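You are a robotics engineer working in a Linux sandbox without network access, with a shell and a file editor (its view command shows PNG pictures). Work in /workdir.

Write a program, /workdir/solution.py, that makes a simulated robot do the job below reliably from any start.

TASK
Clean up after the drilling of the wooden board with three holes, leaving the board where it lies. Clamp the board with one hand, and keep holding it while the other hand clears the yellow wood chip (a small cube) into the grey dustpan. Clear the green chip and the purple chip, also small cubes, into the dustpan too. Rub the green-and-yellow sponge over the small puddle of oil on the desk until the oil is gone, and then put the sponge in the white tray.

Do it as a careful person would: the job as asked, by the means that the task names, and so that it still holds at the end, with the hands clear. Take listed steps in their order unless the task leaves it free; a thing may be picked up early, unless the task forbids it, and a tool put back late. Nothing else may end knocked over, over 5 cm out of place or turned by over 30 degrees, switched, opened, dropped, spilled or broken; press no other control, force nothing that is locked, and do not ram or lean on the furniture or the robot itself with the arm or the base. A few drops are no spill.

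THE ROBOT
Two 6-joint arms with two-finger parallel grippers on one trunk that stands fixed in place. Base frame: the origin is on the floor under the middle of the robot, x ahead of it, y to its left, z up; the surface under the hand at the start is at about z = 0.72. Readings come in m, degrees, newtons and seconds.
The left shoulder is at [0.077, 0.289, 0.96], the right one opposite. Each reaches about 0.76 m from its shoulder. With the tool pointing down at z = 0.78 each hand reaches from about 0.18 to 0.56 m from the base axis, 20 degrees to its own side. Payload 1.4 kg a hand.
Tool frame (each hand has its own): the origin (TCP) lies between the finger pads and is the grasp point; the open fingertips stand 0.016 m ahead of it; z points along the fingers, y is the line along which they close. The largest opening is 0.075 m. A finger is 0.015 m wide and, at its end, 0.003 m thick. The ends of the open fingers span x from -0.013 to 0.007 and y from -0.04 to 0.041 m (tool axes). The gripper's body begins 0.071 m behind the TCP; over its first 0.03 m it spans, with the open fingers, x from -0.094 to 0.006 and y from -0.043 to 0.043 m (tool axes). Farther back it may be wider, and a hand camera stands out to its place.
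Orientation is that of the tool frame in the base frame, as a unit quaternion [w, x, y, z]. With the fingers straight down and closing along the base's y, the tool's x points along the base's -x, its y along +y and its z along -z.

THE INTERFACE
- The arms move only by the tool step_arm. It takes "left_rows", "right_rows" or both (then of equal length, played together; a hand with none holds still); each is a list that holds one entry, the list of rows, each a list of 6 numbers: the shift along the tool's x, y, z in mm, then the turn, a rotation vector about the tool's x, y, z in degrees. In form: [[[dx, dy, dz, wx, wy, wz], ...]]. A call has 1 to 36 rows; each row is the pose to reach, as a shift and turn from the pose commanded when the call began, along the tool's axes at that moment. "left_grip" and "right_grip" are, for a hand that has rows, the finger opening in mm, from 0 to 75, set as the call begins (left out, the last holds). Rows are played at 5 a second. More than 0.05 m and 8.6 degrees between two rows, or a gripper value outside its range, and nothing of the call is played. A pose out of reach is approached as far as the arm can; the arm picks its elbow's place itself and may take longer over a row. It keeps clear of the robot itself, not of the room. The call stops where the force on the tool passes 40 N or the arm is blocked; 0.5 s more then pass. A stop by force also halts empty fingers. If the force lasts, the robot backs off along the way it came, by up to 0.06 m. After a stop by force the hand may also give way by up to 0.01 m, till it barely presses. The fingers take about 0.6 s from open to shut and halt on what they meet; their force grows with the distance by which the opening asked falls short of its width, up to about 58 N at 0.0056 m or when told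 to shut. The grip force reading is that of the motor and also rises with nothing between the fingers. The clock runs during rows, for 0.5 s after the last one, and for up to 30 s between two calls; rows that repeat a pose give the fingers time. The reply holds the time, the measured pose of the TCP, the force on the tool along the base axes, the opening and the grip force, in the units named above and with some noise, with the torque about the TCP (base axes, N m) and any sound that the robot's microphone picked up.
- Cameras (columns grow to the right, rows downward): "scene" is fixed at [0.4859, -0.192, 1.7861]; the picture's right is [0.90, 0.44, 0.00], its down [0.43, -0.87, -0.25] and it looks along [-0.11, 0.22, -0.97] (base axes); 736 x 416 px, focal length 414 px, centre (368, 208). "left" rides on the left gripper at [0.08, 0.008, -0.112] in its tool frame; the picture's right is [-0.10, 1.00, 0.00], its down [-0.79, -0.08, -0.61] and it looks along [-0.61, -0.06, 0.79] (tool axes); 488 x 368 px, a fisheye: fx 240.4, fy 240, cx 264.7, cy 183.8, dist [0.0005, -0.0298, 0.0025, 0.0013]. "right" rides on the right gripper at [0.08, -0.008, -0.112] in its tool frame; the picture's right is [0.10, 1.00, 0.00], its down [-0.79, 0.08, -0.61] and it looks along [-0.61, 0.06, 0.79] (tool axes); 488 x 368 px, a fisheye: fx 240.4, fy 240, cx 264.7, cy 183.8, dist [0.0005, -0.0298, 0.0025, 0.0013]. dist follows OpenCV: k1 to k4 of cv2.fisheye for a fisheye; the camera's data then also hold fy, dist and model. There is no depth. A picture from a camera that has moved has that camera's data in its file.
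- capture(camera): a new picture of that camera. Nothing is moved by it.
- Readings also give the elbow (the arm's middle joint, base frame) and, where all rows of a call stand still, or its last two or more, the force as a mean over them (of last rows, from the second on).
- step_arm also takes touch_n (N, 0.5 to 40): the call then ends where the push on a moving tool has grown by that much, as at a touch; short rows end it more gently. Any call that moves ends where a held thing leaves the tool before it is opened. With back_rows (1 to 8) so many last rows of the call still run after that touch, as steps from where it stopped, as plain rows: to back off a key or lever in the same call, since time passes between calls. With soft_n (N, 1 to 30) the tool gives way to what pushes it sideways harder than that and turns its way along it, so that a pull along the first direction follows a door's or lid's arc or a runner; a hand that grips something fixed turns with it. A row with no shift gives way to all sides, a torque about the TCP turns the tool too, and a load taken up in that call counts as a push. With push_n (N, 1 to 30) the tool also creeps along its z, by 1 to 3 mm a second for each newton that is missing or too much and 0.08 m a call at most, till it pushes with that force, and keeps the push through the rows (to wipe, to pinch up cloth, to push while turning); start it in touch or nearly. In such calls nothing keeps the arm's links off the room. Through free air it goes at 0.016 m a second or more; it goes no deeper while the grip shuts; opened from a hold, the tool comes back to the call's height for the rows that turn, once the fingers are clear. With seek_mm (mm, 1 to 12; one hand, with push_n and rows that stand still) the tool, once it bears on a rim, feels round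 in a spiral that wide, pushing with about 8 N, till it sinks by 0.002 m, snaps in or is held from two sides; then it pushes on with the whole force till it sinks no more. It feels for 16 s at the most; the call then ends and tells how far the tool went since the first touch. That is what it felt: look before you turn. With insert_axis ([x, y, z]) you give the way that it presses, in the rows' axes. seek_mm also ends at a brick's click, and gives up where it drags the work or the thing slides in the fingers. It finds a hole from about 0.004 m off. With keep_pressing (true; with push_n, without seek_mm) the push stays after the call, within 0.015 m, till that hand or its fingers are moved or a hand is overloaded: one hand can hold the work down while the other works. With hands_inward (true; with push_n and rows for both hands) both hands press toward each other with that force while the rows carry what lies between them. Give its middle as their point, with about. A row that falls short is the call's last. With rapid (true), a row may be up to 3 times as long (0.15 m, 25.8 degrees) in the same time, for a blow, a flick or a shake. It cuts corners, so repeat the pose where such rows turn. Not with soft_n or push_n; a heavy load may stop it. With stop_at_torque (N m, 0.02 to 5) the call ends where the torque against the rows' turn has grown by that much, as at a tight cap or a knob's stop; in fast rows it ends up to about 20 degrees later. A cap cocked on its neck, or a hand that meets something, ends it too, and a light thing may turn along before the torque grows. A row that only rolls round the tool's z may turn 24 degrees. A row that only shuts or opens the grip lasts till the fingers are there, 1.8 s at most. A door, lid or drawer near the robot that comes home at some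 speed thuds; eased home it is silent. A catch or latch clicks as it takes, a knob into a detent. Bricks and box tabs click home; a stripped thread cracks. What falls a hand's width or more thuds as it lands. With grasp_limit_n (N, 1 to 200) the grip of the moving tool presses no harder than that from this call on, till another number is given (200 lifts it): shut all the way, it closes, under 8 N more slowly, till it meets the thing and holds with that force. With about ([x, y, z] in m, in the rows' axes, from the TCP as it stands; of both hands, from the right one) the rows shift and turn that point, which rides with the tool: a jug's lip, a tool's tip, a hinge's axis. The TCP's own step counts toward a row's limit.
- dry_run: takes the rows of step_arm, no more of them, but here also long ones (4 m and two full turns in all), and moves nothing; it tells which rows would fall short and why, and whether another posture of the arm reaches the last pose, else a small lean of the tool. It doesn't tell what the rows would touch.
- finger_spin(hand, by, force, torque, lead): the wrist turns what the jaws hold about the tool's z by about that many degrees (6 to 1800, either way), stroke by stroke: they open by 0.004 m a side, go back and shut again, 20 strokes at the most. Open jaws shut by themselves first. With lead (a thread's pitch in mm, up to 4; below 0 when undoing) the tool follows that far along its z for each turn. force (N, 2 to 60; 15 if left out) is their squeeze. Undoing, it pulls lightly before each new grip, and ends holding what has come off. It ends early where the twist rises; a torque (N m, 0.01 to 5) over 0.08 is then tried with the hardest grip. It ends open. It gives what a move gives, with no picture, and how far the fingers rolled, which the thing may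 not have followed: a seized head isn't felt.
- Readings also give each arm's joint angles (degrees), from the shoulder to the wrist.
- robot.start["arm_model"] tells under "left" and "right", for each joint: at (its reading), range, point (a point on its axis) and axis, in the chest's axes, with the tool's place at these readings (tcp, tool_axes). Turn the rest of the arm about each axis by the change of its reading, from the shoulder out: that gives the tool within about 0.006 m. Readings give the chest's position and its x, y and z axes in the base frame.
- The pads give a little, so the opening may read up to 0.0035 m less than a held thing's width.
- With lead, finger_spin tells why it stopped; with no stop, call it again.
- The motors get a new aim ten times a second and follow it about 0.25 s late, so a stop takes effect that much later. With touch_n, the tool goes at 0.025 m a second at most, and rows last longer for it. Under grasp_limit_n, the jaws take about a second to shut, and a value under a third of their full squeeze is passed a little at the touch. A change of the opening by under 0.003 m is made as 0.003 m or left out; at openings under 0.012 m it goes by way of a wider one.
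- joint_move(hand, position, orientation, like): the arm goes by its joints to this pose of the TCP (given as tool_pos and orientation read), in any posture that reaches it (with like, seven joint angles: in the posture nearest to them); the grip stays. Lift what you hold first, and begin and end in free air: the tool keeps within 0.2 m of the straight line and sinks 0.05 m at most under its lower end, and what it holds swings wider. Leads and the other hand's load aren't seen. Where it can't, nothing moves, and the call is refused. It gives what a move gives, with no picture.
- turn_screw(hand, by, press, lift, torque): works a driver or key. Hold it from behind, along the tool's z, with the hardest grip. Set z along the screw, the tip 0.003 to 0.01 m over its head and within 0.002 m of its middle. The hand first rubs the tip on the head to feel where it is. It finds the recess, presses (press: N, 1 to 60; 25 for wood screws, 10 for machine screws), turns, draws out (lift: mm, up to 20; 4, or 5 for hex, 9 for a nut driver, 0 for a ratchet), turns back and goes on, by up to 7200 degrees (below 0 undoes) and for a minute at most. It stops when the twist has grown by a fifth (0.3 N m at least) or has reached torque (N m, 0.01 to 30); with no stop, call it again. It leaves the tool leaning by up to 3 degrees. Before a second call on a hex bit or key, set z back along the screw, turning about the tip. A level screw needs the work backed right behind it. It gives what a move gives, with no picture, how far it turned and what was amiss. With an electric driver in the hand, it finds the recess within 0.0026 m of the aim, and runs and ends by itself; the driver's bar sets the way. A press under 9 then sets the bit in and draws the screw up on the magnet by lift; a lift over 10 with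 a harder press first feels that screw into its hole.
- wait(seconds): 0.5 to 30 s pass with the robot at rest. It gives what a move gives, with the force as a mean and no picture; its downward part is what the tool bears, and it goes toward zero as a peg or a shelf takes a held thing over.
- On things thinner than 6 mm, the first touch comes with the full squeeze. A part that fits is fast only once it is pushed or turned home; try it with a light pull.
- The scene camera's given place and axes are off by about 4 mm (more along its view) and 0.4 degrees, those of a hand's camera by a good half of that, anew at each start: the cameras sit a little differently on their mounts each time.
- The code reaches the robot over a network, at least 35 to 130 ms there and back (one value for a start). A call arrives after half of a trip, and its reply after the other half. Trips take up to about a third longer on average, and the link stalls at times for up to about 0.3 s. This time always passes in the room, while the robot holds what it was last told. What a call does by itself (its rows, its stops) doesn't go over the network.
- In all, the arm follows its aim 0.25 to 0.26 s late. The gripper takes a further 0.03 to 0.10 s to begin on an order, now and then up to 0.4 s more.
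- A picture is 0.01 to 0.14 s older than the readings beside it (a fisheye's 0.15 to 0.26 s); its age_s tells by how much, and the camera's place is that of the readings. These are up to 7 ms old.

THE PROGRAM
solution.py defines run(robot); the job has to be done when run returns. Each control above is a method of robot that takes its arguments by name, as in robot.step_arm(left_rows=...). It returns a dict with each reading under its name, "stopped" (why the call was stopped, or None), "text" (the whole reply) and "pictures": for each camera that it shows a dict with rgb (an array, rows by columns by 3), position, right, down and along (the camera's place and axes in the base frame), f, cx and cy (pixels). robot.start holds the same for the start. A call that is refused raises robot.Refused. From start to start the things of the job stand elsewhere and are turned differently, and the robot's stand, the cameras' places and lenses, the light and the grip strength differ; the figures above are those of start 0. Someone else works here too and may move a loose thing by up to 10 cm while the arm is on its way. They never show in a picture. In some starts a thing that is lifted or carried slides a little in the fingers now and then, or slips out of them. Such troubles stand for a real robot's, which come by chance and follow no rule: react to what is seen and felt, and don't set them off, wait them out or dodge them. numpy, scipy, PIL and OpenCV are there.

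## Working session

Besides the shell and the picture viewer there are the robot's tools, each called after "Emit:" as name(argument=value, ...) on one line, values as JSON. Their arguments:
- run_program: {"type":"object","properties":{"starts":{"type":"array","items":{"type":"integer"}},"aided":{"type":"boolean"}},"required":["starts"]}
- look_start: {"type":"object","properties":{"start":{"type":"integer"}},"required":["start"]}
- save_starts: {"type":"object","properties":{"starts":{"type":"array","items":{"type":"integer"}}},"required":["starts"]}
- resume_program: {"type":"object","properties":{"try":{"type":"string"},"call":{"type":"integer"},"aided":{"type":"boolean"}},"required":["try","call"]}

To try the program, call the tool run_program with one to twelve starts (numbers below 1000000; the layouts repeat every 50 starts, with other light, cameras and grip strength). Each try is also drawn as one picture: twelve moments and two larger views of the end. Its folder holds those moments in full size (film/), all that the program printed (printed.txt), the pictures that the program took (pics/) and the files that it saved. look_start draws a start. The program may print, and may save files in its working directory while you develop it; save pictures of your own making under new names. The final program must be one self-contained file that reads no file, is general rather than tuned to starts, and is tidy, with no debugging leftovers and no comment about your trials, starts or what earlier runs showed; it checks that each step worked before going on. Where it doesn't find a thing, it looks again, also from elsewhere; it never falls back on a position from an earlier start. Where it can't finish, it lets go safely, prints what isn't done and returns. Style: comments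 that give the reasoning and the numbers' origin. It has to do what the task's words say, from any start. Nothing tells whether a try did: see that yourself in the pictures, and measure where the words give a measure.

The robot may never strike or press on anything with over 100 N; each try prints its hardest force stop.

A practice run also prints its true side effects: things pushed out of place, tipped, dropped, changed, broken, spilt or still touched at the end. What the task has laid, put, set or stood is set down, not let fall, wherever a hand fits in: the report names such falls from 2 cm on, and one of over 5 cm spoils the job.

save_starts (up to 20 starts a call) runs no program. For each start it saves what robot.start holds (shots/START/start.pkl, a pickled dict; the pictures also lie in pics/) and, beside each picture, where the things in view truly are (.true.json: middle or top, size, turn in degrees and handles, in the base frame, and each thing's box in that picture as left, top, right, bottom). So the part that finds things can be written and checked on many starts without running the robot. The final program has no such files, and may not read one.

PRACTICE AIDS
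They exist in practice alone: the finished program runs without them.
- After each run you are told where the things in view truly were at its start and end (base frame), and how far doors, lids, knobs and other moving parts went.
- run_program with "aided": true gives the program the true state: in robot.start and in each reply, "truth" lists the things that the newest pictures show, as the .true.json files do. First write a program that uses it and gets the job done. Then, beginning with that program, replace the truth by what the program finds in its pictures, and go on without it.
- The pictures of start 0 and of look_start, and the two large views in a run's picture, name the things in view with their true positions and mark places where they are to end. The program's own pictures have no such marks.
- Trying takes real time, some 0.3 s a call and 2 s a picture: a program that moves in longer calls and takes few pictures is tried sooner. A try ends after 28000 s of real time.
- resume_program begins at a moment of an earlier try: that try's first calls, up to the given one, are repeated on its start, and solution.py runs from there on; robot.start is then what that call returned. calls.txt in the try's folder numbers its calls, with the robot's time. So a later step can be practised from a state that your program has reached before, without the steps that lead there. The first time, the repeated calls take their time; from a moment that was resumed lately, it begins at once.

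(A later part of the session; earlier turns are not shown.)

```bash
cd /workdir && cat src/d_plan.py
```

```text
# ---------------------------------------------------------------- keeping clear

# Each thing as upright boxes: middle x and y, size in x and y, height.
BOXES = {name: [(0, 0, CHIP, CHIP, CHIP)] for name in CHIPS}
BOXES["board"], BOXES["sponge"] = [(0, 0, *BOARD)], [(0, 0, *SPONGE)]
BOXES["tray"] = [box for s in (1, -1) for box in ((0.079 * s, 0, 0.011, 0.119, 0.032), (0, 0.056 * s, 0.169, 0.007, 0.032))]
BOXES["pan"] = [(-0.081, 0, 0.008, 0.245, 0.055), (-0.145, 0, 0.13, 0.035, 0.064)] + [
    (x, y, length, 0.006, top) for y in (-0.121, 0.121)
    for x, length, top in ((-0.04, 0.085, 0.052), (0.033, 0.066, 0.043), (0.099, 0.066, 0.022))]
# In the base frame (x, y, yaw, half sizes, top): the desk; the robot's plate, with the 15 mm that the robot
# keeps off it; its pole, the arms' feet, and a fence on either side, short of the room's wall.
FIXED = [(0, 0, 0, 9, 9, DESK), (0, 0, 0, 0.165, 0.45, 0.9), (0, 0, 0, 0.06, 0.08, 2.0)] + [
    box for s in (1, -1) for box in ((0.06, 0.3 * s, 0, 0.04, 0.04, 1.0), (0, 1.68 * s, 0, 9, 1, 9))]
GUARD = 0.012        # the robot itself halts an arm this near to the other one
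MARGIN = 0.025       # a hand is up to 20 mm from where it is read
# The room to keep over the desk's things on the way, and how steeply it is gained from a tighter end.
# A leaning hand's camera hangs low and may be tilted 12 mm lower still, so the wider one comes first.
WIDE, NARROW = (0.042, 0.6), (MARGIN, 0.1)


def boxes_of(things, leave_out=None):
    return [(*apply(placed(place), [x, y, 0])[:2], place[3], sx / 2, sy / 2, place[2] + height)
            for name, place in things.items() if name != leave_out for x, y, sx, sy, height in BOXES[name]]


def distances(balls, boxes):
    """How far each ball is from the nearest box."""
    x, y, z = (balls[..., i, None].astype(np.float32) for i in range(3))
    bx, by, yaw, half_x, half_y, top = np.array(boxes, np.float32).T
    x, y, c, s = x - bx, y - by, np.cos(yaw), np.sin(yaw)
    out = (np.abs(c * x + s * y) - half_x, np.abs(c * y - s * x) - half_y, z - top)
    return np.sqrt(sum(np.maximum(d, 0) ** 2 for d in out).min(-1)) - balls[..., 3]


def between(hand, a, b, step=0.025, turn_step=6.0):
    """Joint angles on the straight way from a to b, without a, at about such steps of the tool."""
    T = frames(hand, np.linspace(a, b, 9))[3]
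    length = np.linalg.norm(np.diff(T[:, :3, 3], axis=0), axis=1).max() * 8
    angle = np.degrees(np.linalg.norm(rotvec(np.swapaxes(T[:-1, :3, :3], 1, 2) @ T[1:, :3, :3]), axis=1)).max() * 8
    return np.linspace(a, b, int(max(length / step, angle / turn_step)) + 2)[1:]


def route(hand, start, goal, tool_balls, boxes, other, berth=NARROW):
    """Joint angles that lead from start to goal clear of the boxes and the other arm, or None."""
    rng = np.random.default_rng()
    margin, slope = np.transpose([berth, NARROW])

    def room(q):
        """To the desk with its things, and to the robot."""
        balls = arm_balls(hand, q, tool_balls)
        desk, robot = (distances(balls[:, :-len(LINKS[0])], part).min(1) for part in (boxes[:1] + boxes[len(FIXED):], FIXED[1:]))
        return np.c_[desk, np.minimum(robot, gaps(other[None], balls)[0] - GUARD)]

    ends = np.array([start, goal])
    end_poses, end_room, end_slack = frames(hand, ends)[3], room(ends), min(0, slack(ends).min())

    def clear(a, b):
        q = between(hand, a, b, 0.015, 5.0)
        away = np.linalg.norm(frames(hand, q)[3][:, None, :3, 3] - end_poses[:, :3, 3], axis=-1)
        wanted = np.minimum(margin, (end_room - 0.003 + slope * away[..., None]).min(1))
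        return slack(b) >= end_slack and np.all(room(q) > wanted)

    def shortened(path):
        for _ in range(40 if len(path) > 2 else 0):
            i, j = np.sort(rng.choice(len(path) - 1, 2, replace=False))
            a, b = (path[k] + rng.random() * (path[k + 1] - path[k]) for k in (i, j))
            if clear(a, b):
                path = path[:i + 1] + [a, b] + path[j + 1:]
        return pruned(path)

    def pruned(path):
        if len(path) == 1:
            return path
        reached = next((j for j in range(len(path) - 1, 1, -1) if clear(path[0], path[j])), 1)
        return path[:1] + pruned(path[reached:])

    # As low as will do, since what slips from the fingers then has less far to fall.
    for lift in (0, 0.02, 0.04, 0.07, 0.11, 0.16):
        path = [start, *joints(hand, shifted(end_poses, lift * UP)), goal]
        if all(clear(a, b) for a, b in zip(path, path[1:])):
            return pruned(path)

    # Otherwise two random trees grow towards each other (RRT-Connect), ever wider round the straight way.
    trees = [([start], [0]), ([goal], [0])]
    weights = np.array([3, 3, 2, 1.5, 1.2, 0.7])                 # about how far each joint moves the hand

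    def grow(tree, target, steps):
        nodes, parents = tree
        i = int(np.linalg.norm((np.array(nodes) - target) * weights, axis=1).argmin())
        for _ in range(steps):
            far = np.linalg.norm((target - nodes[i]) * weights)
            q = nodes[i] + (target - nodes[i]) * min(1, 0.4 / max(far, 1e-9))
            if not clear(nodes[i], q):
                return False
            nodes.append(q)
            parents.append(i)
            i = len(nodes) - 1
            if far <= 0.4:
                return True
        return False

    def branch(tree):
        nodes, parents = tree
        chain = [len(nodes) - 1]
        while chain[-1]:
            chain.append(parents[chain[-1]])
        return [nodes[i] for i in chain]

    for k in range(1200):
        near, far = trees[k % 2], trees[1 - k % 2]
        size = len(near[0])
        target = start + rng.random() * (goal - start) + rng.normal(size=6) * min(0.25 + k / 300, 1.0)
        grow(near, np.clip(target, *LIMIT), 2)
        if len(near[0]) > size and grow(far, near[0][-1], 30):
            return shortened(branch(trees[0])[::-1] + branch(trees[1])[1:])
    return None


# ---------------------------------------------------------------- choosing how to take and put
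# Every way of doing a thing gets a cost that stands for its risk: 0 is easy, 1 is worth a detour.

# way leads from T up to the hover; the fingers come with the one opening and close to shut.
Stance = collections.namedtuple("Stance", "cost T way opening balls shut", defaults=[None] * 4 + [0.0])
ACROSS, BY_CORNER = 0.044, 0.02               # the openings at which the sponge is held with 6 to 9 N
HOVER = 0.05
EYE = np.array([0.08, 0, -0.112])             # the camera's place in the tool's frame


def short_of(value, wanted):
    return np.maximum(1 - value / wanted, 0) ** 2


def strain(q):
    """The cost of leaving the joints less than 12 degrees, or the arm less than 30 mm, for corrections."""
    return 2 * short_of(slack(q), 12) + 3 * short_of(spare(q), 0.03)


def stances(hand, T, cost, opening, boxes, ways, load=None, tip_boxes=None, most=500):
    """The tool poses T that the hand can take and back away from by one of the ways, cheapest first."""
    T, cost = np.concatenate([T] * len(ways)), np.concatenate([cost + 0.1 * i for i in range(len(ways))])
    way = np.concatenate([np.broadcast_to(way, (len(T) // len(ways), 3)) for way in ways])
    q = joints(hand, np.stack([T, shifted(T, way)], 1))
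    cost = cost + strain(q).max(1)
    order = np.flatnonzero(slack(q).min(1) > 0)
    order = order[np.argsort(cost[order])]
    tool_balls = hand_balls(hand, opening)
    fingers = 2 * len(FINGER)
    found = []
    for chunk in np.array_split(order, len(order) // 200 + 1):
        if len(chunk) == 0 or len(found) >= most and sorted(s.cost for s in found)[most - 1] < cost[chunk[0]]:
            break
        balls = arm_balls(hand, q[chunk], tool_balls)
        room = distances(balls[:, 0, :-len(LINKS[0])], boxes)
        if tip_boxes is not None:
            room[:, :fingers] = distances(balls[:, 0, :fingers], tip_boxes)
        # A hand steered by its camera is right to 5 mm at the fingertips and to 4 degrees.
        wanted = 0.005 + 0.07 * np.linalg.norm(balls[:, 0, :room.shape[1], :3] - T[chunk, None, :3, 3], axis=-1)
        sure = (room / wanted).min(1)
        high = distances(balls[:, 1, :-len(LINKS[0])], boxes).min(1)
        total = cost[chunk] + 3 * short_of(high, MARGIN)
        if load is None:
            eye = carried(shifted(T[chunk], way[chunk] / 2), np.r_[EYE, 0][None])
            sight = eye + (carried(T[chunk], np.array([[0, 0, 0.01, 0]])) - eye) * np.linspace(0.2, 0.8, 7)[:, None]
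            total += 4 * short_of(distances(sight, (tip_boxes or boxes)[1:]).min(1), 0.018)      # something may hide the thing
        else:
            sure = np.minimum(sure, distances(carried(T[chunk], load), boxes[1:]).min(1) / 0.012)
        total += 5 * short_of(sure, 1.3)
        found += [Stance(total[k], T[i], way[i], opening, balls[k].reshape(-1, 4))
                  for k, i in enumerate(chunk) if sure[k] > 0.15 and high[k] > 0.008]
    return sorted(found, key=lambda s: s.cost)[:most]


def crowding(gap):
    """The cost of two arms this near to each other; each is steered some mm off its plan."""
    return np.where(gap > GUARD + 0.005, 6 * short_of(gap - GUARD, 0.05), np.inf)


def sponge_grasps(hand, place, boxes):
    """Across its width, with the tips 11 mm over the desk for the wiping. Lying crosswise far off, it can
    only be taken by a corner, to be laid down nearer; dragged by its top, it would roll over."""
    face, lean = grid((0, 180), range(0, 51, 5))
    R = tool_rot(np.degrees(place[3]) + face, lean)
    T = pose(place[:3] + 0.019 * UP - R @ [-0.003, 0, 0.01], R)
    across = stances(hand, T, ((lean - 20) / 40) ** 2, 0.075, boxes, [HOVER * UP])
    x, y, lean = grid((1, -1), (1, -1), range(20, 51, 5))
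    R = tool_rot(np.degrees(place[3] + np.arctan2(-y, -x)), lean)
    T = pose(apply(placed(place), np.c_[0.028 * x, 0.013 * y, 0 * x + 0.007]) - R @ [0.006, 0, 0.016], R)    # 24 mm in
    by_corner = stances(hand, T, 4 + ((lean - 35) / 30) ** 2, 0.075, boxes, [HOVER * UP])
    return [s._replace(shut=ACROSS) for s in across] + [s._replace(shut=BY_CORNER) for s in by_corner]


def grasps(hand, name, place, boxes, most=500):
    """Ways to take a chip or the sponge."""
    if name == "sponge":
        return sponge_grasps(hand, place, boxes)
    # Best square on, with the tips 9 mm past the middle; askew, canted or short where nothing else goes.
    # At 15 degrees askew the chip turns square, at 45 it is held by two edges; in between it may spring out.
    shorts = np.arange(0, 0.021 if place[2] == DESK else 0.016, 0.005)
    options = grid(range(0, 360, 90), (-15, -8, 0, 8, 15, 45), range(-30, 66, 5), (-10, 0, 10), shorts)
    face, skew, lean, cant, short = options[:, (options[1] < 45) | (options[4] < 0.006)]
    R = tool_rot(np.degrees(place[3]) + face + skew, lean, cant)
    T = pose(place[:3] + CHIP / 2 * UP - R @ [-0.003, 0, 0.007] - R[:, :, 2] * short[:, None], R)
    cost = np.minimum((skew / 15) ** 2, 3) + np.abs(cant) / 10 + (short / 0.008) ** 2 + ((lean - 20) / 50) ** 2
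    return stances(hand, T, cost, 0.06, boxes, [HOVER * UP, -HOVER * 1.2 * R[:, :, 2]], most=most)


def slide(hand, place, stance, boxes):
    """The shift by which to draw a chip nearer along the desk, if the stance gets only its near half; else None."""
    if place[2] != DESK or apply(inv(stance.T), place[:3] + CHIP / 2 * UP)[2] < 0.016:
        return None
    towards = (foot(hand) - place[:3]) * [1, 1, 0]
    angle, length = grid(np.radians([0, -20, 20, -40, 40]), (0.06, 0.04, 0.025))
    shifts = turn(2, angle) @ towards * length[:, None] / np.linalg.norm(towards)
    balls = np.vstack([carried(stance.T, hand_balls(hand, stance.opening)), load_balls("chip", placed(place))])
    room = distances(balls + np.pad(np.linspace(shifts / 4, shifts, 4), ((0, 0), (0, 0), (0, 1)))[:, :, None], boxes[1:]).min((0, 2))
    best = (short_of(room, 0.03) - 10 * length * np.cos(angle)).argmin()
    return shifts[best] + 0.003 * UP if room[best] > 0.005 else None


def pinches():
    """Where the board can be pinched without being turned by it: the middle, the direction of closing
    (in the board's frame), the width there and a cost. A finger is 24 mm wide at the board's top,
    so it bears 12.6 mm from the middle of the round hole."""
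    found = [((x, y), (1, 0), 0.015, 0.0) for x in (-0.0245, 0.0245) for y in (0.045, 0.054, 0.063)]   # the long hole's sides
    found += [((0, 0.093), (0, 1), 0.014, 0.5), ((0, 0.0103), (0, 1), 0.0234, 1.5)]                    # its ends
    found += [((x, ROUND_HOLE), (1, 0), 0.0194, 1.0) for x in (-0.0223, 0.0223)]                      # the round hole's sides
    found += [((0, y), (1, 0), BOARD[0], 0.5) for y in (-0.085, -0.06, -0.03, 0, 0.03, 0.06, 0.085)]   # right across
    for side, a in itertools.product((1, -1), np.radians([35, 45, 55])):     # from a corner of the long hole to the board's
        inner = np.array([0.017 - 0.012 * np.cos(a), 0.086 - 0.012 * np.sin(a)])
        way = np.array([np.sin(a), np.cos(a)])
        width = ([0.032, 0.1] - inner) @ way
        found.append(((inner + way * width / 2) * [side, 1], way * [side, 1], width, 3.5 + 3 * abs(a - np.pi / 4)))
    return found


def low_view(R):
    """The cost of a camera so low that it sees the board's holes edge-on."""
    return 4 * short_of(R[:, 2] @ EYE + HOVER / 2, 0.08)


def clamps(hand, place, boxes, other_boxes):
    """Ways to pinch the board, with the fingertips 11 mm below its top."""
    found = []
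    for middle, way, width, cost in pinches():
        face, lean = grid((-90, 90), np.arange(0, 56, 5))
        R = tool_rot(np.degrees(place[3] + np.arctan2(way[1], way[0])) + face, lean)
        tip = np.array([[0.006, 0, 0.016], [-0.008, 0, 0.016], [0.006, 0, 0.004], [-0.02, 0, 0.004]]) @ np.swapaxes(R, 1, 2)
        T = pose(apply(placed(place), [*middle, BOARD[2] - 0.011]) - np.c_[tip.mean(1)[:, :2], tip[..., 2].min(1)], R)
        opening = min(width + 0.021, 0.075)   # this puts the inner finger near the middle of its hole
        for stance in stances(hand, T, cost + ((lean - 25) / 50) ** 2 + low_view(R), opening, boxes, [HOVER * UP], tip_boxes=other_boxes):
            found.append(stance._replace(balls=arm_balls(hand, joints(hand, stance.T), hand_balls(hand, width)), shut=width))
    return sorted(found, key=lambda s: s.cost)


def presses(hand, place, boxes, other_boxes):
    """Ways to clamp the board to the desk with shut fingers, at points that have 8 mm or more
    of wood all round. The fingertips halt 5 mm over them."""
    points = np.array([(s * x, y, BOARD[2] + 0.005) for s in (1, -1) for x, y in ((0.0235, -0.0915), (0.0235, 0.0915), (0.019, 0.01))])
    index, heading, lean, roll = grid(range(len(points)), range(0, 360, 20), (20, 35, 50, 65), range(-90, 91, 45))
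    R = tool_rot(heading, lean) @ turn(2, np.radians(roll))
    tips = grid((0.006, -0.008), (-0.003, 0.003), [0.016]).T @ np.swapaxes(R, 1, 2)
    T = pose(apply(placed(place), points[index.astype(int)]) - tips[np.arange(len(R)), tips[..., 2].argmin(1)], R)
    found = stances(hand, T, ((lean - 20) / 50) ** 2 + (roll / 120) ** 2 + low_view(R), 0.0, boxes, [HOVER * UP], tip_boxes=other_boxes)
    return [stance._replace(balls=stance.balls[:len(stance.balls) // 2]) for stance in found]     # without the hover's


def hold_of(name, place, T):
    """A thing's pose in the tool's frame once the fingers, closing at T, have squared it to themselves."""
    hold = inv(T) @ placed(place)
    if name == "sponge":
        return hold
    up, middle = hold[:3, 2] * [1, 0, 1], apply(hold, [0, 0, CHIP / 2]) * [1, 0, 1]
    R = turn(1, np.arctan2(up[0], up[2]))
    return pose(middle - R[:, 2] * CHIP / 2, R)


def load_balls(name, hold):
    """A held thing as balls in the tool's frame."""
    if name == "sponge":
        balls = [[x, y, 0.016, 0.019] for x in (-0.03, 0, 0.03) for y in (-0.015, 0.015)]
    else:
        balls = [[0, 0, CHIP / 2, 0.022]]
    return carried(hold, np.array(balls))


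def placings(hand, name, hold, spots, boxes):
    """Ways to set the held thing down. A spot is x, y, height, yaw, cost. The thing may be tipped
    about the line of closing: it then touches with an edge and settles by a few mm."""
    sponge = name == "sponge"
    index, tip = grid(range(len(spots)), (0, -8, 8, -15, 15) if sponge else (0, -10, 10, -20, 20, -30, 30))
    spots = spots[index.astype(int)]
    R = turn(2, spots[:, 3]) @ hold[:3, :3].T @ turn(1, np.radians(tip))
    body = apply(hold, corners(*SPONGE[:2], 0, SPONGE[2]) if sponge else HULL[name]) @ np.swapaxes(R, 1, 2)
    T = pose(spots[:, :3] - np.c_[body.mean(1)[:, :2], body[..., 2].min(1)], R)
    steep = np.maximum(np.degrees(np.arccos(-R[:, 2, 2].clip(-1, 1))) - 30, 0)     # then the camera is too low to see well
    cost = spots[:, 4] + (tip / (12 if sponge else 25)) ** 2 + (steep / 20) ** 2
    # From 70 mm up the load clears the pan's walls.
    return stances(hand, T, cost, 0.075 if sponge else 0.05, boxes, [0.07 * UP], load_balls(name, hold), most=300)


YAWS = np.radians(range(0, 360, 15))


def pan_spots(place):
    """Well inside the pan, 35 mm or more from where its flat floor ends."""
    x, y, yaw = grid(np.linspace(-0.035, 0.035, 5), np.linspace(-0.066, 0.066, 7), YAWS)
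    return np.c_[apply(placed(place), np.c_[x, y, 0 * x + PAN_FLOOR]), yaw, 0.4 * (x / 0.035) ** 2 + 0.2 * (y / 0.066) ** 2]


def tray_spots(place):
    x, yaw = grid((0, -0.01, 0.01), np.radians([0, 180, -8, 8, 172, 188]))
    return np.c_[apply(placed(place), np.c_[x, 0 * x, 0 * x + TRAY_FLOOR]), place[3] + yaw, np.abs(x) * 20 + np.abs(np.sin(yaw)) * 3]


def desk_spots(name, scene, things, puddle):
    """Places with bare, dry desk all round them: x, y and a cost for too little of it."""
    xy = grid(np.arange(0.3, 0.62, 0.03), np.arange(-0.3, 0.31, 0.03)).T
    free = cv2.distanceTransform((scene.bare(things) & scene.wood()).astype(np.uint8), cv2.DIST_L2, 3)
    room = sample(free, scene.project(np.c_[xy, np.full(len(xy), DESK)])) * (scene.T[2, 3] - DESK) / scene.f[0]
    if puddle is not None:
        room = np.minimum(room, np.linalg.norm(xy - puddle, axis=1) - 0.03)
    room -= np.linalg.norm(HULL[name][:, :2], axis=1).max()
    return np.c_[xy, 4 * short_of(room, 0.035)][room > 0]


def strokes(yaw, balls, boxes, aside=(0, 0)):
    """The shifts that rub a sponge over the desk: four rounds that close in from 21 by 32 mm off their
    middle. They are cut short where the balls would come within 10 mm of something."""
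    angle = np.arange(1, 49) * np.pi / 6
    rise = np.minimum(angle / 2, 1)[:, None]
    size = np.minimum(1, 1.5 - angle / 24)
    wanted = rise * (np.c_[0.021 * size * np.sin(angle), 0.032 * size * np.cos(angle), 0 * angle] @ turn(2, yaw).T + [*aside, 0])
    shares = np.linspace(1, 0, 11)
    moved = balls + np.pad(shares[:, None, None] * wanted, ((0, 0), (0, 0), (0, 1)))[:, :, None]
    fits = distances(moved, boxes[1:]).min(-1) > 0.01
    fits[-1] = True
    return wanted * shares[fits.argmax(0), None]


def wipe_spots(middle, boxes):
    """The sponge on the oil, turned any way; cheaper where the strokes have more room."""
    spots = []
    for yaw in YAWS:
        balls = load_balls("sponge", placed([*middle, DESK, yaw]))
        there, anywhere = (np.linalg.norm(strokes(yaw, balls, b), axis=1).sum() for b in (boxes, FIXED))
        spots.append([*middle, DESK, yaw, 10 * (1 - there / anywhere)])
    return np.array(spots)


def alike(options, T):
    """Which of the stances lie within 15 mm and 12 degrees of T."""
    poses = np.array([option.T for option in options])
    cosine = ((poses[:, :3, :3] * T[:3, :3]).sum((1, 2)) - 1) / 2
    return (np.linalg.norm(poses[:, :3, 3] - T[:3, 3], axis=1) < 0.015) & (cosine > np.cos(np.radians(12)))


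def bulk(options):
    return np.array([option.balls for option in options])


def hover_of(stance):
    return shifted(stance.T, stance.way)
```

```bash
cd /workdir && cat src/e_act.py; sed -n 1,290p src/f_job.py
```

```text
# ---------------------------------------------------------------- moving an arm

class Setback(Exception):
    """A step didn't work out; the text tells how."""


class Arm:
    def __init__(self, robot, hand):
        self.robot, self.hand = robot, hand
        self.read(robot.start)
        self.lead = np.zeros(6)               # by how much the joints' commands are ahead of their readings
        self.mount = inv(self.at) @ camera_pose(robot.start["pictures"][hand])
        self.load, self.hold = None, None     # the thing in the fingers, and its pose in the tool's frame
        self.clamp, self.seat = None, None    # the stance in which it holds the board, and the reading there
        self.spread = self.opening            # the opening with which it came to the last thing
        self.sighting = None                  # of its last look: the thing's place, and the hand's shift and swing
        self.hover = None                     # where to back away to, while the hand is down at a thing
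        self.trail = []                       # the poses by which it has come here

    def read(self, reply):
        w, x, y, z = reply[self.hand + "_orientation"]
        self.at = pose(reply[self.hand + "_tool_pos"], Rotation.from_quat([x, y, z, w]).as_matrix())
        self.opening, self.squeeze = reply[self.hand + "_opening"], reply[self.hand + "_finger_force"]

    def holds(self):
        """Whether the fingers still have what they took. The sponge pushes back with about 6 N;
        a chip is 30 to 42 mm across, and the board 14 mm at its thinnest."""
        if self.load == "sponge":
            return self.squeeze > 2
        if self.clamp and not self.clamp.shut:                   # pressing, they would sink if the board got away
            return apart(self.at, self.seat)[0] < 0.006
        return (0.02 < self.opening < 0.046 if self.load else self.opening > 0.008) and self.squeeze > 3

    def tool_balls(self, opening=0.0):
        balls = hand_balls(self.hand, max(opening, self.opening))
        return np.vstack([balls, load_balls(self.load, self.hold)]) if self.load else balls

    def balls(self):
        return arm_balls(self.hand, joints(self.hand, self.at), self.tool_balls())

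    def step(self, rows, opening=None, **options):
        """One call of step_arm. Tells why the robot stopped, if it did."""
        if opening is not None:
            options[self.hand + "_grip"] = opening * 1000
        reply = self.robot.step_arm(**{self.hand + "_rows": [np.round(rows, 3).tolist()]}, **options)
        self.read(reply)
        if reply["stopped"]:
            self.lead = np.zeros(6)
        return reply["stopped"]

    def run_through(self, aims, opening=None):
        """Commands these poses, the first of which is the present command."""
        steps = inv(aims[0]) @ aims[1:]
        return self.step(np.c_[steps[:, :3, 3] * 1000, np.degrees(rotvec(steps[:, :3, :3]))], opening)

    def play(self, poses, opening, gain):
        """Takes the reading through the poses. Each joint is commanded ahead by its friction; that lead
        changes sides within 0.2 degrees of turning back, and the gain is the share of that change which is made."""
        q = joints(self.hand, np.array([self.at, *poses]))
        ahead = self.lead
        aims = [frames(self.hand, q[0] + ahead)[3]]
        for T, before, now in zip(poses, q, q[1:]):
            lag = friction(self.hand, T)
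            self.lead = np.clip(self.lead + lag * np.degrees(now - before) / 0.1, -lag, lag)
            aims += line(aims[-1], frames(self.hand, now + ahead + gain * (self.lead - ahead))[3], 0.048, 8.4)    # a row's limits
        aims = np.array(aims + aims[-1:])     # the last one twice, to be at rest for a picture
        for i in range(0, len(aims) - 1, 24):                    # 24 rows turn by less than half a turn
            stopped = self.run_through(aims[i:i + 25], opening)
            if stopped or apart(aims[i:i + 25][-1], self.at)[0] > 0.04:
                return stopped or "it fell short"
        return None

    def follow(self, poses, opening=None, gain=1.0):
        for _ in range(5):
            stopped = self.play(poses, opening, gain)
            if self.load and not self.holds():
                raise Setback(f"the {self.hand} hand has lost the {self.load}")
            if not stopped:
                return
            if "left the tool" not in stopped:                   # the soft sponge sets that stop off while it is held
                break
            nearest = np.argmin([apart(T, self.at)[0] for T in poses])
            poses = poses[min(nearest + 1, len(poses) - 1):]
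        raise Setback(f"the {self.hand} arm was stopped: {stopped}")

    def settle(self, T, within=0.002):
        """Goes straight to T, and takes up what is left if that is more than wanted. The gain falls,
        since too little lead is made good by the next step, whereas too much swings to and fro."""
        for leeway, gain in zip(np.maximum(within, (0.002, 0.003, 0.004, 0.005)), (1, 0.85, 0.7, 0.7)):
            distance, angle = apart(self.at, T)
            if distance > leeway or angle > 500 * leeway:
                self.follow(line(self.at, T, 0.012), gain=gain)

    def press(self, rows):
        """Sinks by up to 3 mm a row till the load bears. Unlike a stop at a touch, this isn't fooled by friction."""
        self.step(np.zeros((rows, 6)), push_n=2, insert_axis=(-self.at[2, :3]).tolist())

    def bear_down(self, force):
        """Presses straight down until the next move. A command that just lies deeper won't do for that:
        the wrist is eight times as soft as the arm, and the hand would skid sideways."""
        q = joints(self.hand, self.at)
        aims = q + self.lead + np.linspace(0, 1, 8)[[*range(8), 7, 7], None] * push_lead(self.hand, q, force)
        if not self.run_through(frames(self.hand, aims)[3]):
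            self.lead = aims[-1] - joints(self.hand, self.at)

    def grip(self, opening, force=200):
        self.step(np.zeros((1, 6)), opening, grasp_limit_n=force)

    def back_away(self):
        if self.hover is not None:
            hover, self.hover = self.hover, None
            self.settle(hover, 0.012)

    def view(self):
        picture = self.robot.capture(camera=self.hand)["pictures"][self.hand]
        load = carried(self.at, load_balls(self.load, self.hold)) if self.load else ()
        return View(picture, load, mount=self.mount, opening=self.opening)


# ---------------------------------------------------------------- the job

THINGS = ("board", "pan", "tray", "sponge") + CHIPS              # what others can lie on comes first
PARK = {hand: pose([0.27, 0.47 * s, 0.98], tool_rot(20 * s)) for hand, s in SIDE.items()}    # out of the scene camera's way
LOOKOUTS = ((0.3, 0.1), (0.3, 0.3), (0.44, 0.3), (0.44, 0.1))    # for the left hand; from each it sees 0.3 m round
MIDDLE = np.array([0.45, 0.0])                # of the part of the desk that is worked on
PUDDLE = 0.0008                               # the least area of one: half of what they measure
TRIES = 8                                     # for each step
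EASY = 4.0                                    # at a lower cost than this, the other hand isn't considered


class Job:
    def __init__(self, robot):
        self.robot = robot
        self.arms = [Arm(robot, hand) for hand in SIDE]
        self.things = {}                      # the places of the things that lie about, as last seen
        self.scene, self.clutter = None, np.zeros((0, 6))
        self.bias, self.drift = np.zeros(3), np.zeros(3)         # the scene camera's error: as made up for, and still to be
        self.puddle, self.rubs, self.wiped = None, 0, False
        self.tried = []                       # poses that the hands have set out for
        self.set_down = []                    # names of the things put on the desk meanwhile
        self.setbacks = 0                     # in the step at hand

    def other(self, arm):
        return self.arms[1 - self.arms.index(arm)]

    def carrier(self, name):
        return next((arm for arm in self.arms if arm.load == name), None)

    def boxes(self, leave_out=None):
        clutter = [box for box in self.clutter if self.puddle is None or np.linalg.norm(box[:2] - self.puddle) > 0.05]    # not its glare
        return FIXED + clutter + boxes_of(self.things, leave_out)

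    def lies_in(self, name, vessel):
        if name not in self.things or vessel not in self.things:
            return False
        at = inv(placed(self.things[vessel])) @ placed(self.things[name])
        if vessel == "pan":                   # its middle over the flat floor
            return np.all(np.abs(at[:2, 3]) < (0.068, 0.1))
        return np.all(np.abs(apply(at, HULL[name])[:, :2]) < (0.082, 0.057))      # all of it within the rim

    # ------------------------------------------------------------ getting about

    def travel(self, arm, T, opening=None):
        """Goes to T; out of a tight place, first some way back as it came."""
        for back, berth in itertools.product((0, 5, 15), (WIDE, NARROW)):
            poses = [arm.at] + arm.trail[::-1][:back]
            path = route(arm.hand, joints(arm.hand, poses[-1]), joints(arm.hand, T), arm.tool_balls(opening or 0),
                         self.boxes(), self.other(arm).balls(), berth)
            if path:
                q = np.vstack([between(arm.hand, a, b) for a, b in zip(path, path[1:])])
                poses = poses[1:] + list(frames(arm.hand, q)[3])
                arm.trail = []
                arm.follow(poses, opening)
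                arm.trail = poses
                return
        raise Setback(f"the {arm.hand} arm finds no free way")

    def park(self, arm):
        if not arm.load and not arm.clamp and apart(arm.at, PARK[arm.hand])[0] > 0.02:
            arm.back_away()
            self.travel(arm, PARK[arm.hand])

    def beside(self, arm, stance):
        """Where the hand's camera sees what the held sponge hides from the hover: 0.1 m to one side,
        over the desk, and a little back, since the camera looks ahead."""
        across = stance.T[:3, 1]
        T = shifted(hover_of(stance), np.array([s * 0.1 * across + back * np.cross(UP, across) for back in (0.03, 0) for s in (1, -1)]))
        cost = 20 * np.linalg.norm(T[:, :2, 3] - MIDDLE, axis=1) + [0, 0, 1, 1]
        options = stances(arm.hand, T, cost, arm.opening, self.boxes(), [0 * UP], load_balls(arm.load, arm.hold))
        return options[0].T if options else hover_of(stance)

    # ------------------------------------------------------------ looking

    def realign(self):
        """Shifts all that is known to where a hand has last seen things: the scene camera is off
        by up to 20 mm, and near the end of an arm's reach that decides."""
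        shift, self.drift = self.drift, np.zeros(3)
        self.bias = self.bias + shift
        self.things = {name: place + [*shift, 0] for name, place in self.things.items()}
        self.tried = [shifted(T, shift) for T in self.tried]
        self.clutter[:, :2] += shift[:2]
        if self.scene is not None:
            self.scene.T = shifted(self.scene.T, shift)
        if self.puddle is not None:
            self.puddle = self.puddle + shift[:2]

    def survey(self):
        """Parks the free hands and looks from above. Gives the names of the things seen."""
        for arm in self.arms:
            self.park(arm)
        self.realign()
        self.scene = View(self.robot.capture(camera="scene")["pictures"]["scene"], np.vstack([arm.balls() for arm in self.arms]), self.bias)
        held = [arm.load or arm.clamp and "board" for arm in self.arms]
        hidden = [name for name, place in self.things.items() if sample(self.scene.open, self.scene.project([place[:3]]))[0] < 1]
        seen = [name for name in THINGS if name not in held and self.spot(self.scene, name, name in hidden)]
        self.clutter = self.scene.clutter(self.things)
        if self.puddle is None:
            self.spot(self.scene, "oil")
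        return seen

    def spot(self, view, name, hidden=False):
        """Notes where the view shows the named thing, if it does. If an arm hides its known place, only a plain sight counts."""
        if name == "oil":
            patches = [patch for patch in view.oil(self.things) if cv2.contourArea(patch) > PUDDLE]
            if patches:
                self.puddle = (patches[0].min(0) + patches[0].max(0)) / 2
            return bool(patches)
        found = view.find(name, self.things, least=2.0) if hidden else view.find(name, self.things, self.things.get(name))
        if found:
            self.things[name] = found[0]
        return bool(found)

    def locate(self, *names):
        """Makes sure that these things' places are known: from above, or else with the hands' cameras."""
        def missing(name):
            return self.puddle is None if name == "oil" else name not in self.things and not self.carrier(name)

        if any(map(missing, names)):
            self.survey()
        for name in filter(missing, names):
            if not any(self.search(arm, name) for arm in self.arms if not arm.clamp):
                raise Setback(f"the {name} is nowhere to be seen")

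    def search(self, arm, name):
        found = False
        for x, y in LOOKOUTS:
            try:
                self.travel(arm, pose([x, y * SIDE[arm.hand], 0.88], tool_rot(0)))
            except Setback:
                continue
            found = self.spot(arm.view(), name)
            if found:
                break
        self.park(arm)
        return found

    def sight(self, arm, name, stance, again=False, needed=True):
        """Looks at a thing with the hand's camera, maybe again from nearby. The stance is planned for the
        thing's known place; gives what the hand has to read in order to lie so to the thing as it truly is."""
        view = arm.view()
        read = view.tool
        known = expected = self.things[name]
        if again:
            expected = arm.sighting[0]
            view.correct(*arm.sighting[1:])
        found = view.find(name, self.things, expected)
        if found:
            place, true = found[0], found[1] @ inv(arm.mount)
            period = np.radians(SYMMETRY[name])
            place[3] = known[3] + (place[3] - known[3] + period / 2) % period - period / 2
            off = (place - known)[:3] * [1, 1, 0]
            if np.linalg.norm(place[:3] - known[:3]) > 0.04 or abs(place[3] - known[3]) > 0.3:      # beyond both cameras' errors
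                self.things[name] = place
                self.drift = off * 0.01 / max(np.linalg.norm(off), 0.04)     # a little, in case they are that far apart
                raise Setback(f"the {name} has been moved")
        if found and not (again and np.linalg.norm(place[:3] - expected[:3]) > 0.015):              # two good looks agree within 5 mm
            arm.sighting, self.drift = (place, true[:3, 3] - read[:3, 3], true[:3, :3] @ read[:3, :3].T), 0.8 * off
        elif needed:
            del self.things[name]
            raise Setback(f"the {arm.hand} hand doesn't see the {name}")
        place, shift, swing = arm.sighting
        T = stance.T
        seen = placed(place) @ inv(placed(known)) @ T
        # A few degrees matter less than reach and room: near their ends, the turn is left out.
        turns = Rotation.from_rotvec(np.outer((1, 0.5, 0), rotvec(swing.T @ seen[:3, :3] @ T[:3, :3].T))).as_matrix()
        options = pose(seen[:3, 3] - shift, turns @ T[:3, :3])
        q = joints(arm.hand, np.stack([options, shifted(options, stance.way)], 1))
        room = gaps(self.other(arm).balls()[None], arm_balls(arm.hand, q, arm.tool_balls()).reshape(3, -1, 4))[0]
        cost = [0, 0.3, 1.2] + 6 * short_of(room - GUARD, 0.03) + strain(q).max(1)
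        cost[(slack(q).min(1) < 0) | (room < GUARD - 0.003)] = np.inf
        if cost.min() == np.inf:
            raise Setback(f"as the {arm.hand} hand sees the {name}, it can't get there this way")
        return options[cost.argmin()]

    # ------------------------------------------------------------ planning

    def costs(self, options):
        """A stance costs more for each time it has been tried, so that a retry goes about it differently."""
        return np.array([option.cost for option in options]) + sum(0.8 * alike(options, T) for T in self.tried)

    def placing(self, arm, name, hold, spots, other_balls):
        options = placings(arm.hand, name, hold, spots, self.boxes(name)) if len(spots) else []
        if not options:
            return Stance(np.inf)
        cost = self.costs(options) + crowding(gaps(other_balls[None], bulk(options))[0])
        return options[cost.argmin()]._replace(cost=cost.min())

    def pairing(self, picks, partners):
        return self.costs(picks)[:, None] + self.costs(partners) + crowding(gaps(bulk(picks), bulk(partners)))

    def plan(self, arm, name, goals, partners=None):
        """The best way for an arm to take a thing to each of goals(arm, shut), which are sets of spots, while
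        the other arm is in one of the partner stances, or where it is now. Gives cost, grasp and partner."""
        if partners is None:
            partners = [Stance(0, self.other(arm).at, balls=self.other(arm).balls())]
        picks = grasps(arm.hand, name, self.things[name], self.boxes(name))
        best = (np.inf, None, None)
        if not picks or not partners:
            return best
        total = self.pairing(picks, partners)
        goals = functools.cache(goals)
        for _ in range(25):
            i, j = np.unravel_index(total.argmin(), total.shape)
            if total[i, j] >= best[0] - 0.3:
                break
            pick, partner = picks[i], partners[j]
            hold = hold_of(name, self.things[name], pick.T)
            puts = [self.placing(arm, name, hold, spots, partner.balls) for spots in goals(arm, pick.shut)]
            cost = total[i, j] + sum(put.cost for put in puts)
            if cost < best[0]:
                park, there, on = joints(arm.hand, np.array([PARK[arm.hand], hover_of(pick), hover_of(puts[0])]))
                empty = hand_balls(arm.hand, pick.opening)
                if (route(arm.hand, park, there, empty, self.boxes(), partner.balls)
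                        and route(arm.hand, there, on, np.vstack([empty, load_balls(name, hold)]), self.boxes(name), partner.balls)):
                    best = (cost, pick, partner)
            total[np.ix_(alike(picks, pick.T), alike(partners, partner.T))] = np.inf
        return best

    def choose(self, name, vessel, goals, partners=((None, 0),)):
        """The arm, grasp and partner stance with which to take a thing; first the arm on its vessel's side.
        partners lists the kinds of partner stances, each with what it costs to resort to them."""
        best = (np.inf, None, None, None)
        for arm, (kind, extra) in itertools.product(self.arms if self.things[vessel][1] > 0 else self.arms[::-1], partners):
            if best[0] > EASY + extra + self.handover(arm, name):
                cost, *plan = self.plan(arm, name, goals, kind and self.clamp_options(self.other(arm), kind))
                best = min(best, (cost + extra, *plan, arm), key=lambda entry: entry[0])
        if best[3] is None:
            raise Setback(f"no hand has a way to take the {name} to the {vessel}")
        return best[3], best[1], best[2]

    def handover(self, arm, name):
        """The cost of the hands' changing over at the board, as they must if the one far from the pan takes
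        the yellow chip. One hand should hold it throughout, so this is kept for when all else has failed."""
        return max(25 - 5 * self.setbacks, 0) if name == "yellow" and SIDE[arm.hand] * self.things["pan"][1] < 0 else 0

    def relay_spots(self, arm, name, taker, extra=0.0):
        """Places where the arm could put a thing on the desk for the taker to have it again. They cost
        what that would; for the yellow chip, with the taker's other hand on the board."""
        boxes, holder = self.boxes(name), self.other(taker)
        partners = [Stance(0, PARK[holder.hand], balls=arm_balls(holder.hand, joints(holder.hand, PARK[holder.hand]), holder.tool_balls()))]
        if name == "yellow":
            partners = clamps(holder.hand, self.things["board"], boxes, self.boxes("board"))[:300:4]
        spots = []
        for x, y, cost in desk_spots(name, self.scene, self.things, self.puddle):
            away = [(x, y) - foot(hand)[:2] for hand in (taker.hand, arm.hand)]
            yaw = np.arctan2(away[0][1], away[0][0])             # square to the taker, the sponge lengthwise
            picks = np.linalg.norm(away, axis=1).max() < 0.68 and grasps(taker.hand, name, np.array([x, y, DESK, yaw]), boxes, 30)
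            if picks and partners:
                cost += self.pairing(picks, partners).min() + 2 * np.linalg.norm(away[1]) + extra
                spots += [[x, y, DESK, yaw + np.radians(a + b), cost + abs(b) / 30]
                          for a in range(0, 360, SYMMETRY[name]) for b in (0, -15, 15, -30, 30)]
        return np.array([spot for spot in spots if spot[4] < np.inf]).reshape(-1, 5)

    def chip_spots(self, arm, name):
        """In the pan or, if only the other hand gets there, on the desk for that hand to take it on."""
        pan = self.things["pan"]
        if SIDE[arm.hand] * pan[1] > 0:
            return pan_spots(pan)
        extra = self.handover(arm, name) + 10 * self.set_down.count(name)
        return np.vstack([pan_spots(pan), self.relay_spots(arm, name, self.other(arm), extra)])

    def sponge_spots(self, arm, shut):
        """What the sponge is still to be taken to. Held by a corner, it is first laid lengthwise before the arm."""
        if shut == BY_CORNER:
            count = self.set_down.count("sponge")
            return [self.relay_spots(arm, "sponge", arm, 10 * count) if count < 3 else []]
        oil = [] if self.wiped or self.puddle is None else [wipe_spots(self.puddle, self.boxes("sponge"))]
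        return oil + [tray_spots(self.things["tray"])]

    def clamp_options(self, arm, kind):
        """The stances of a kind in which this arm could hold the board; one that it is in saves letting go."""
        options = kind(arm.hand, self.things["board"], self.boxes(), self.boxes("board"))
        if arm.clamp:
            return [arm.clamp._replace(cost=0, balls=arm.balls())] + [option._replace(cost=option.cost + 6) for option in options]
        tight = np.minimum(crowding(gaps(self.other(arm).balls()[None], bulk(options))[0]), 5) if options else []
        return [option._replace(cost=option.cost + extra) for option, extra in zip(options, tight)]

    # ------------------------------------------------------------ taking and putting

    def approach(self, arm, name, stance):
        """Goes to the stance, steered by a look from the hover and another from halfway down."""
        self.tried.append(stance.T)
        arm.spread = stance.opening
        self.travel(arm, hover_of(stance), arm.spread)
        arm.hover = shifted(self.sight(arm, name, stance), stance.way)
        arm.settle(arm.hover, 0.004)
        arm.settle(shifted(arm.hover, -0.5 * stance.way), 0.004)
```

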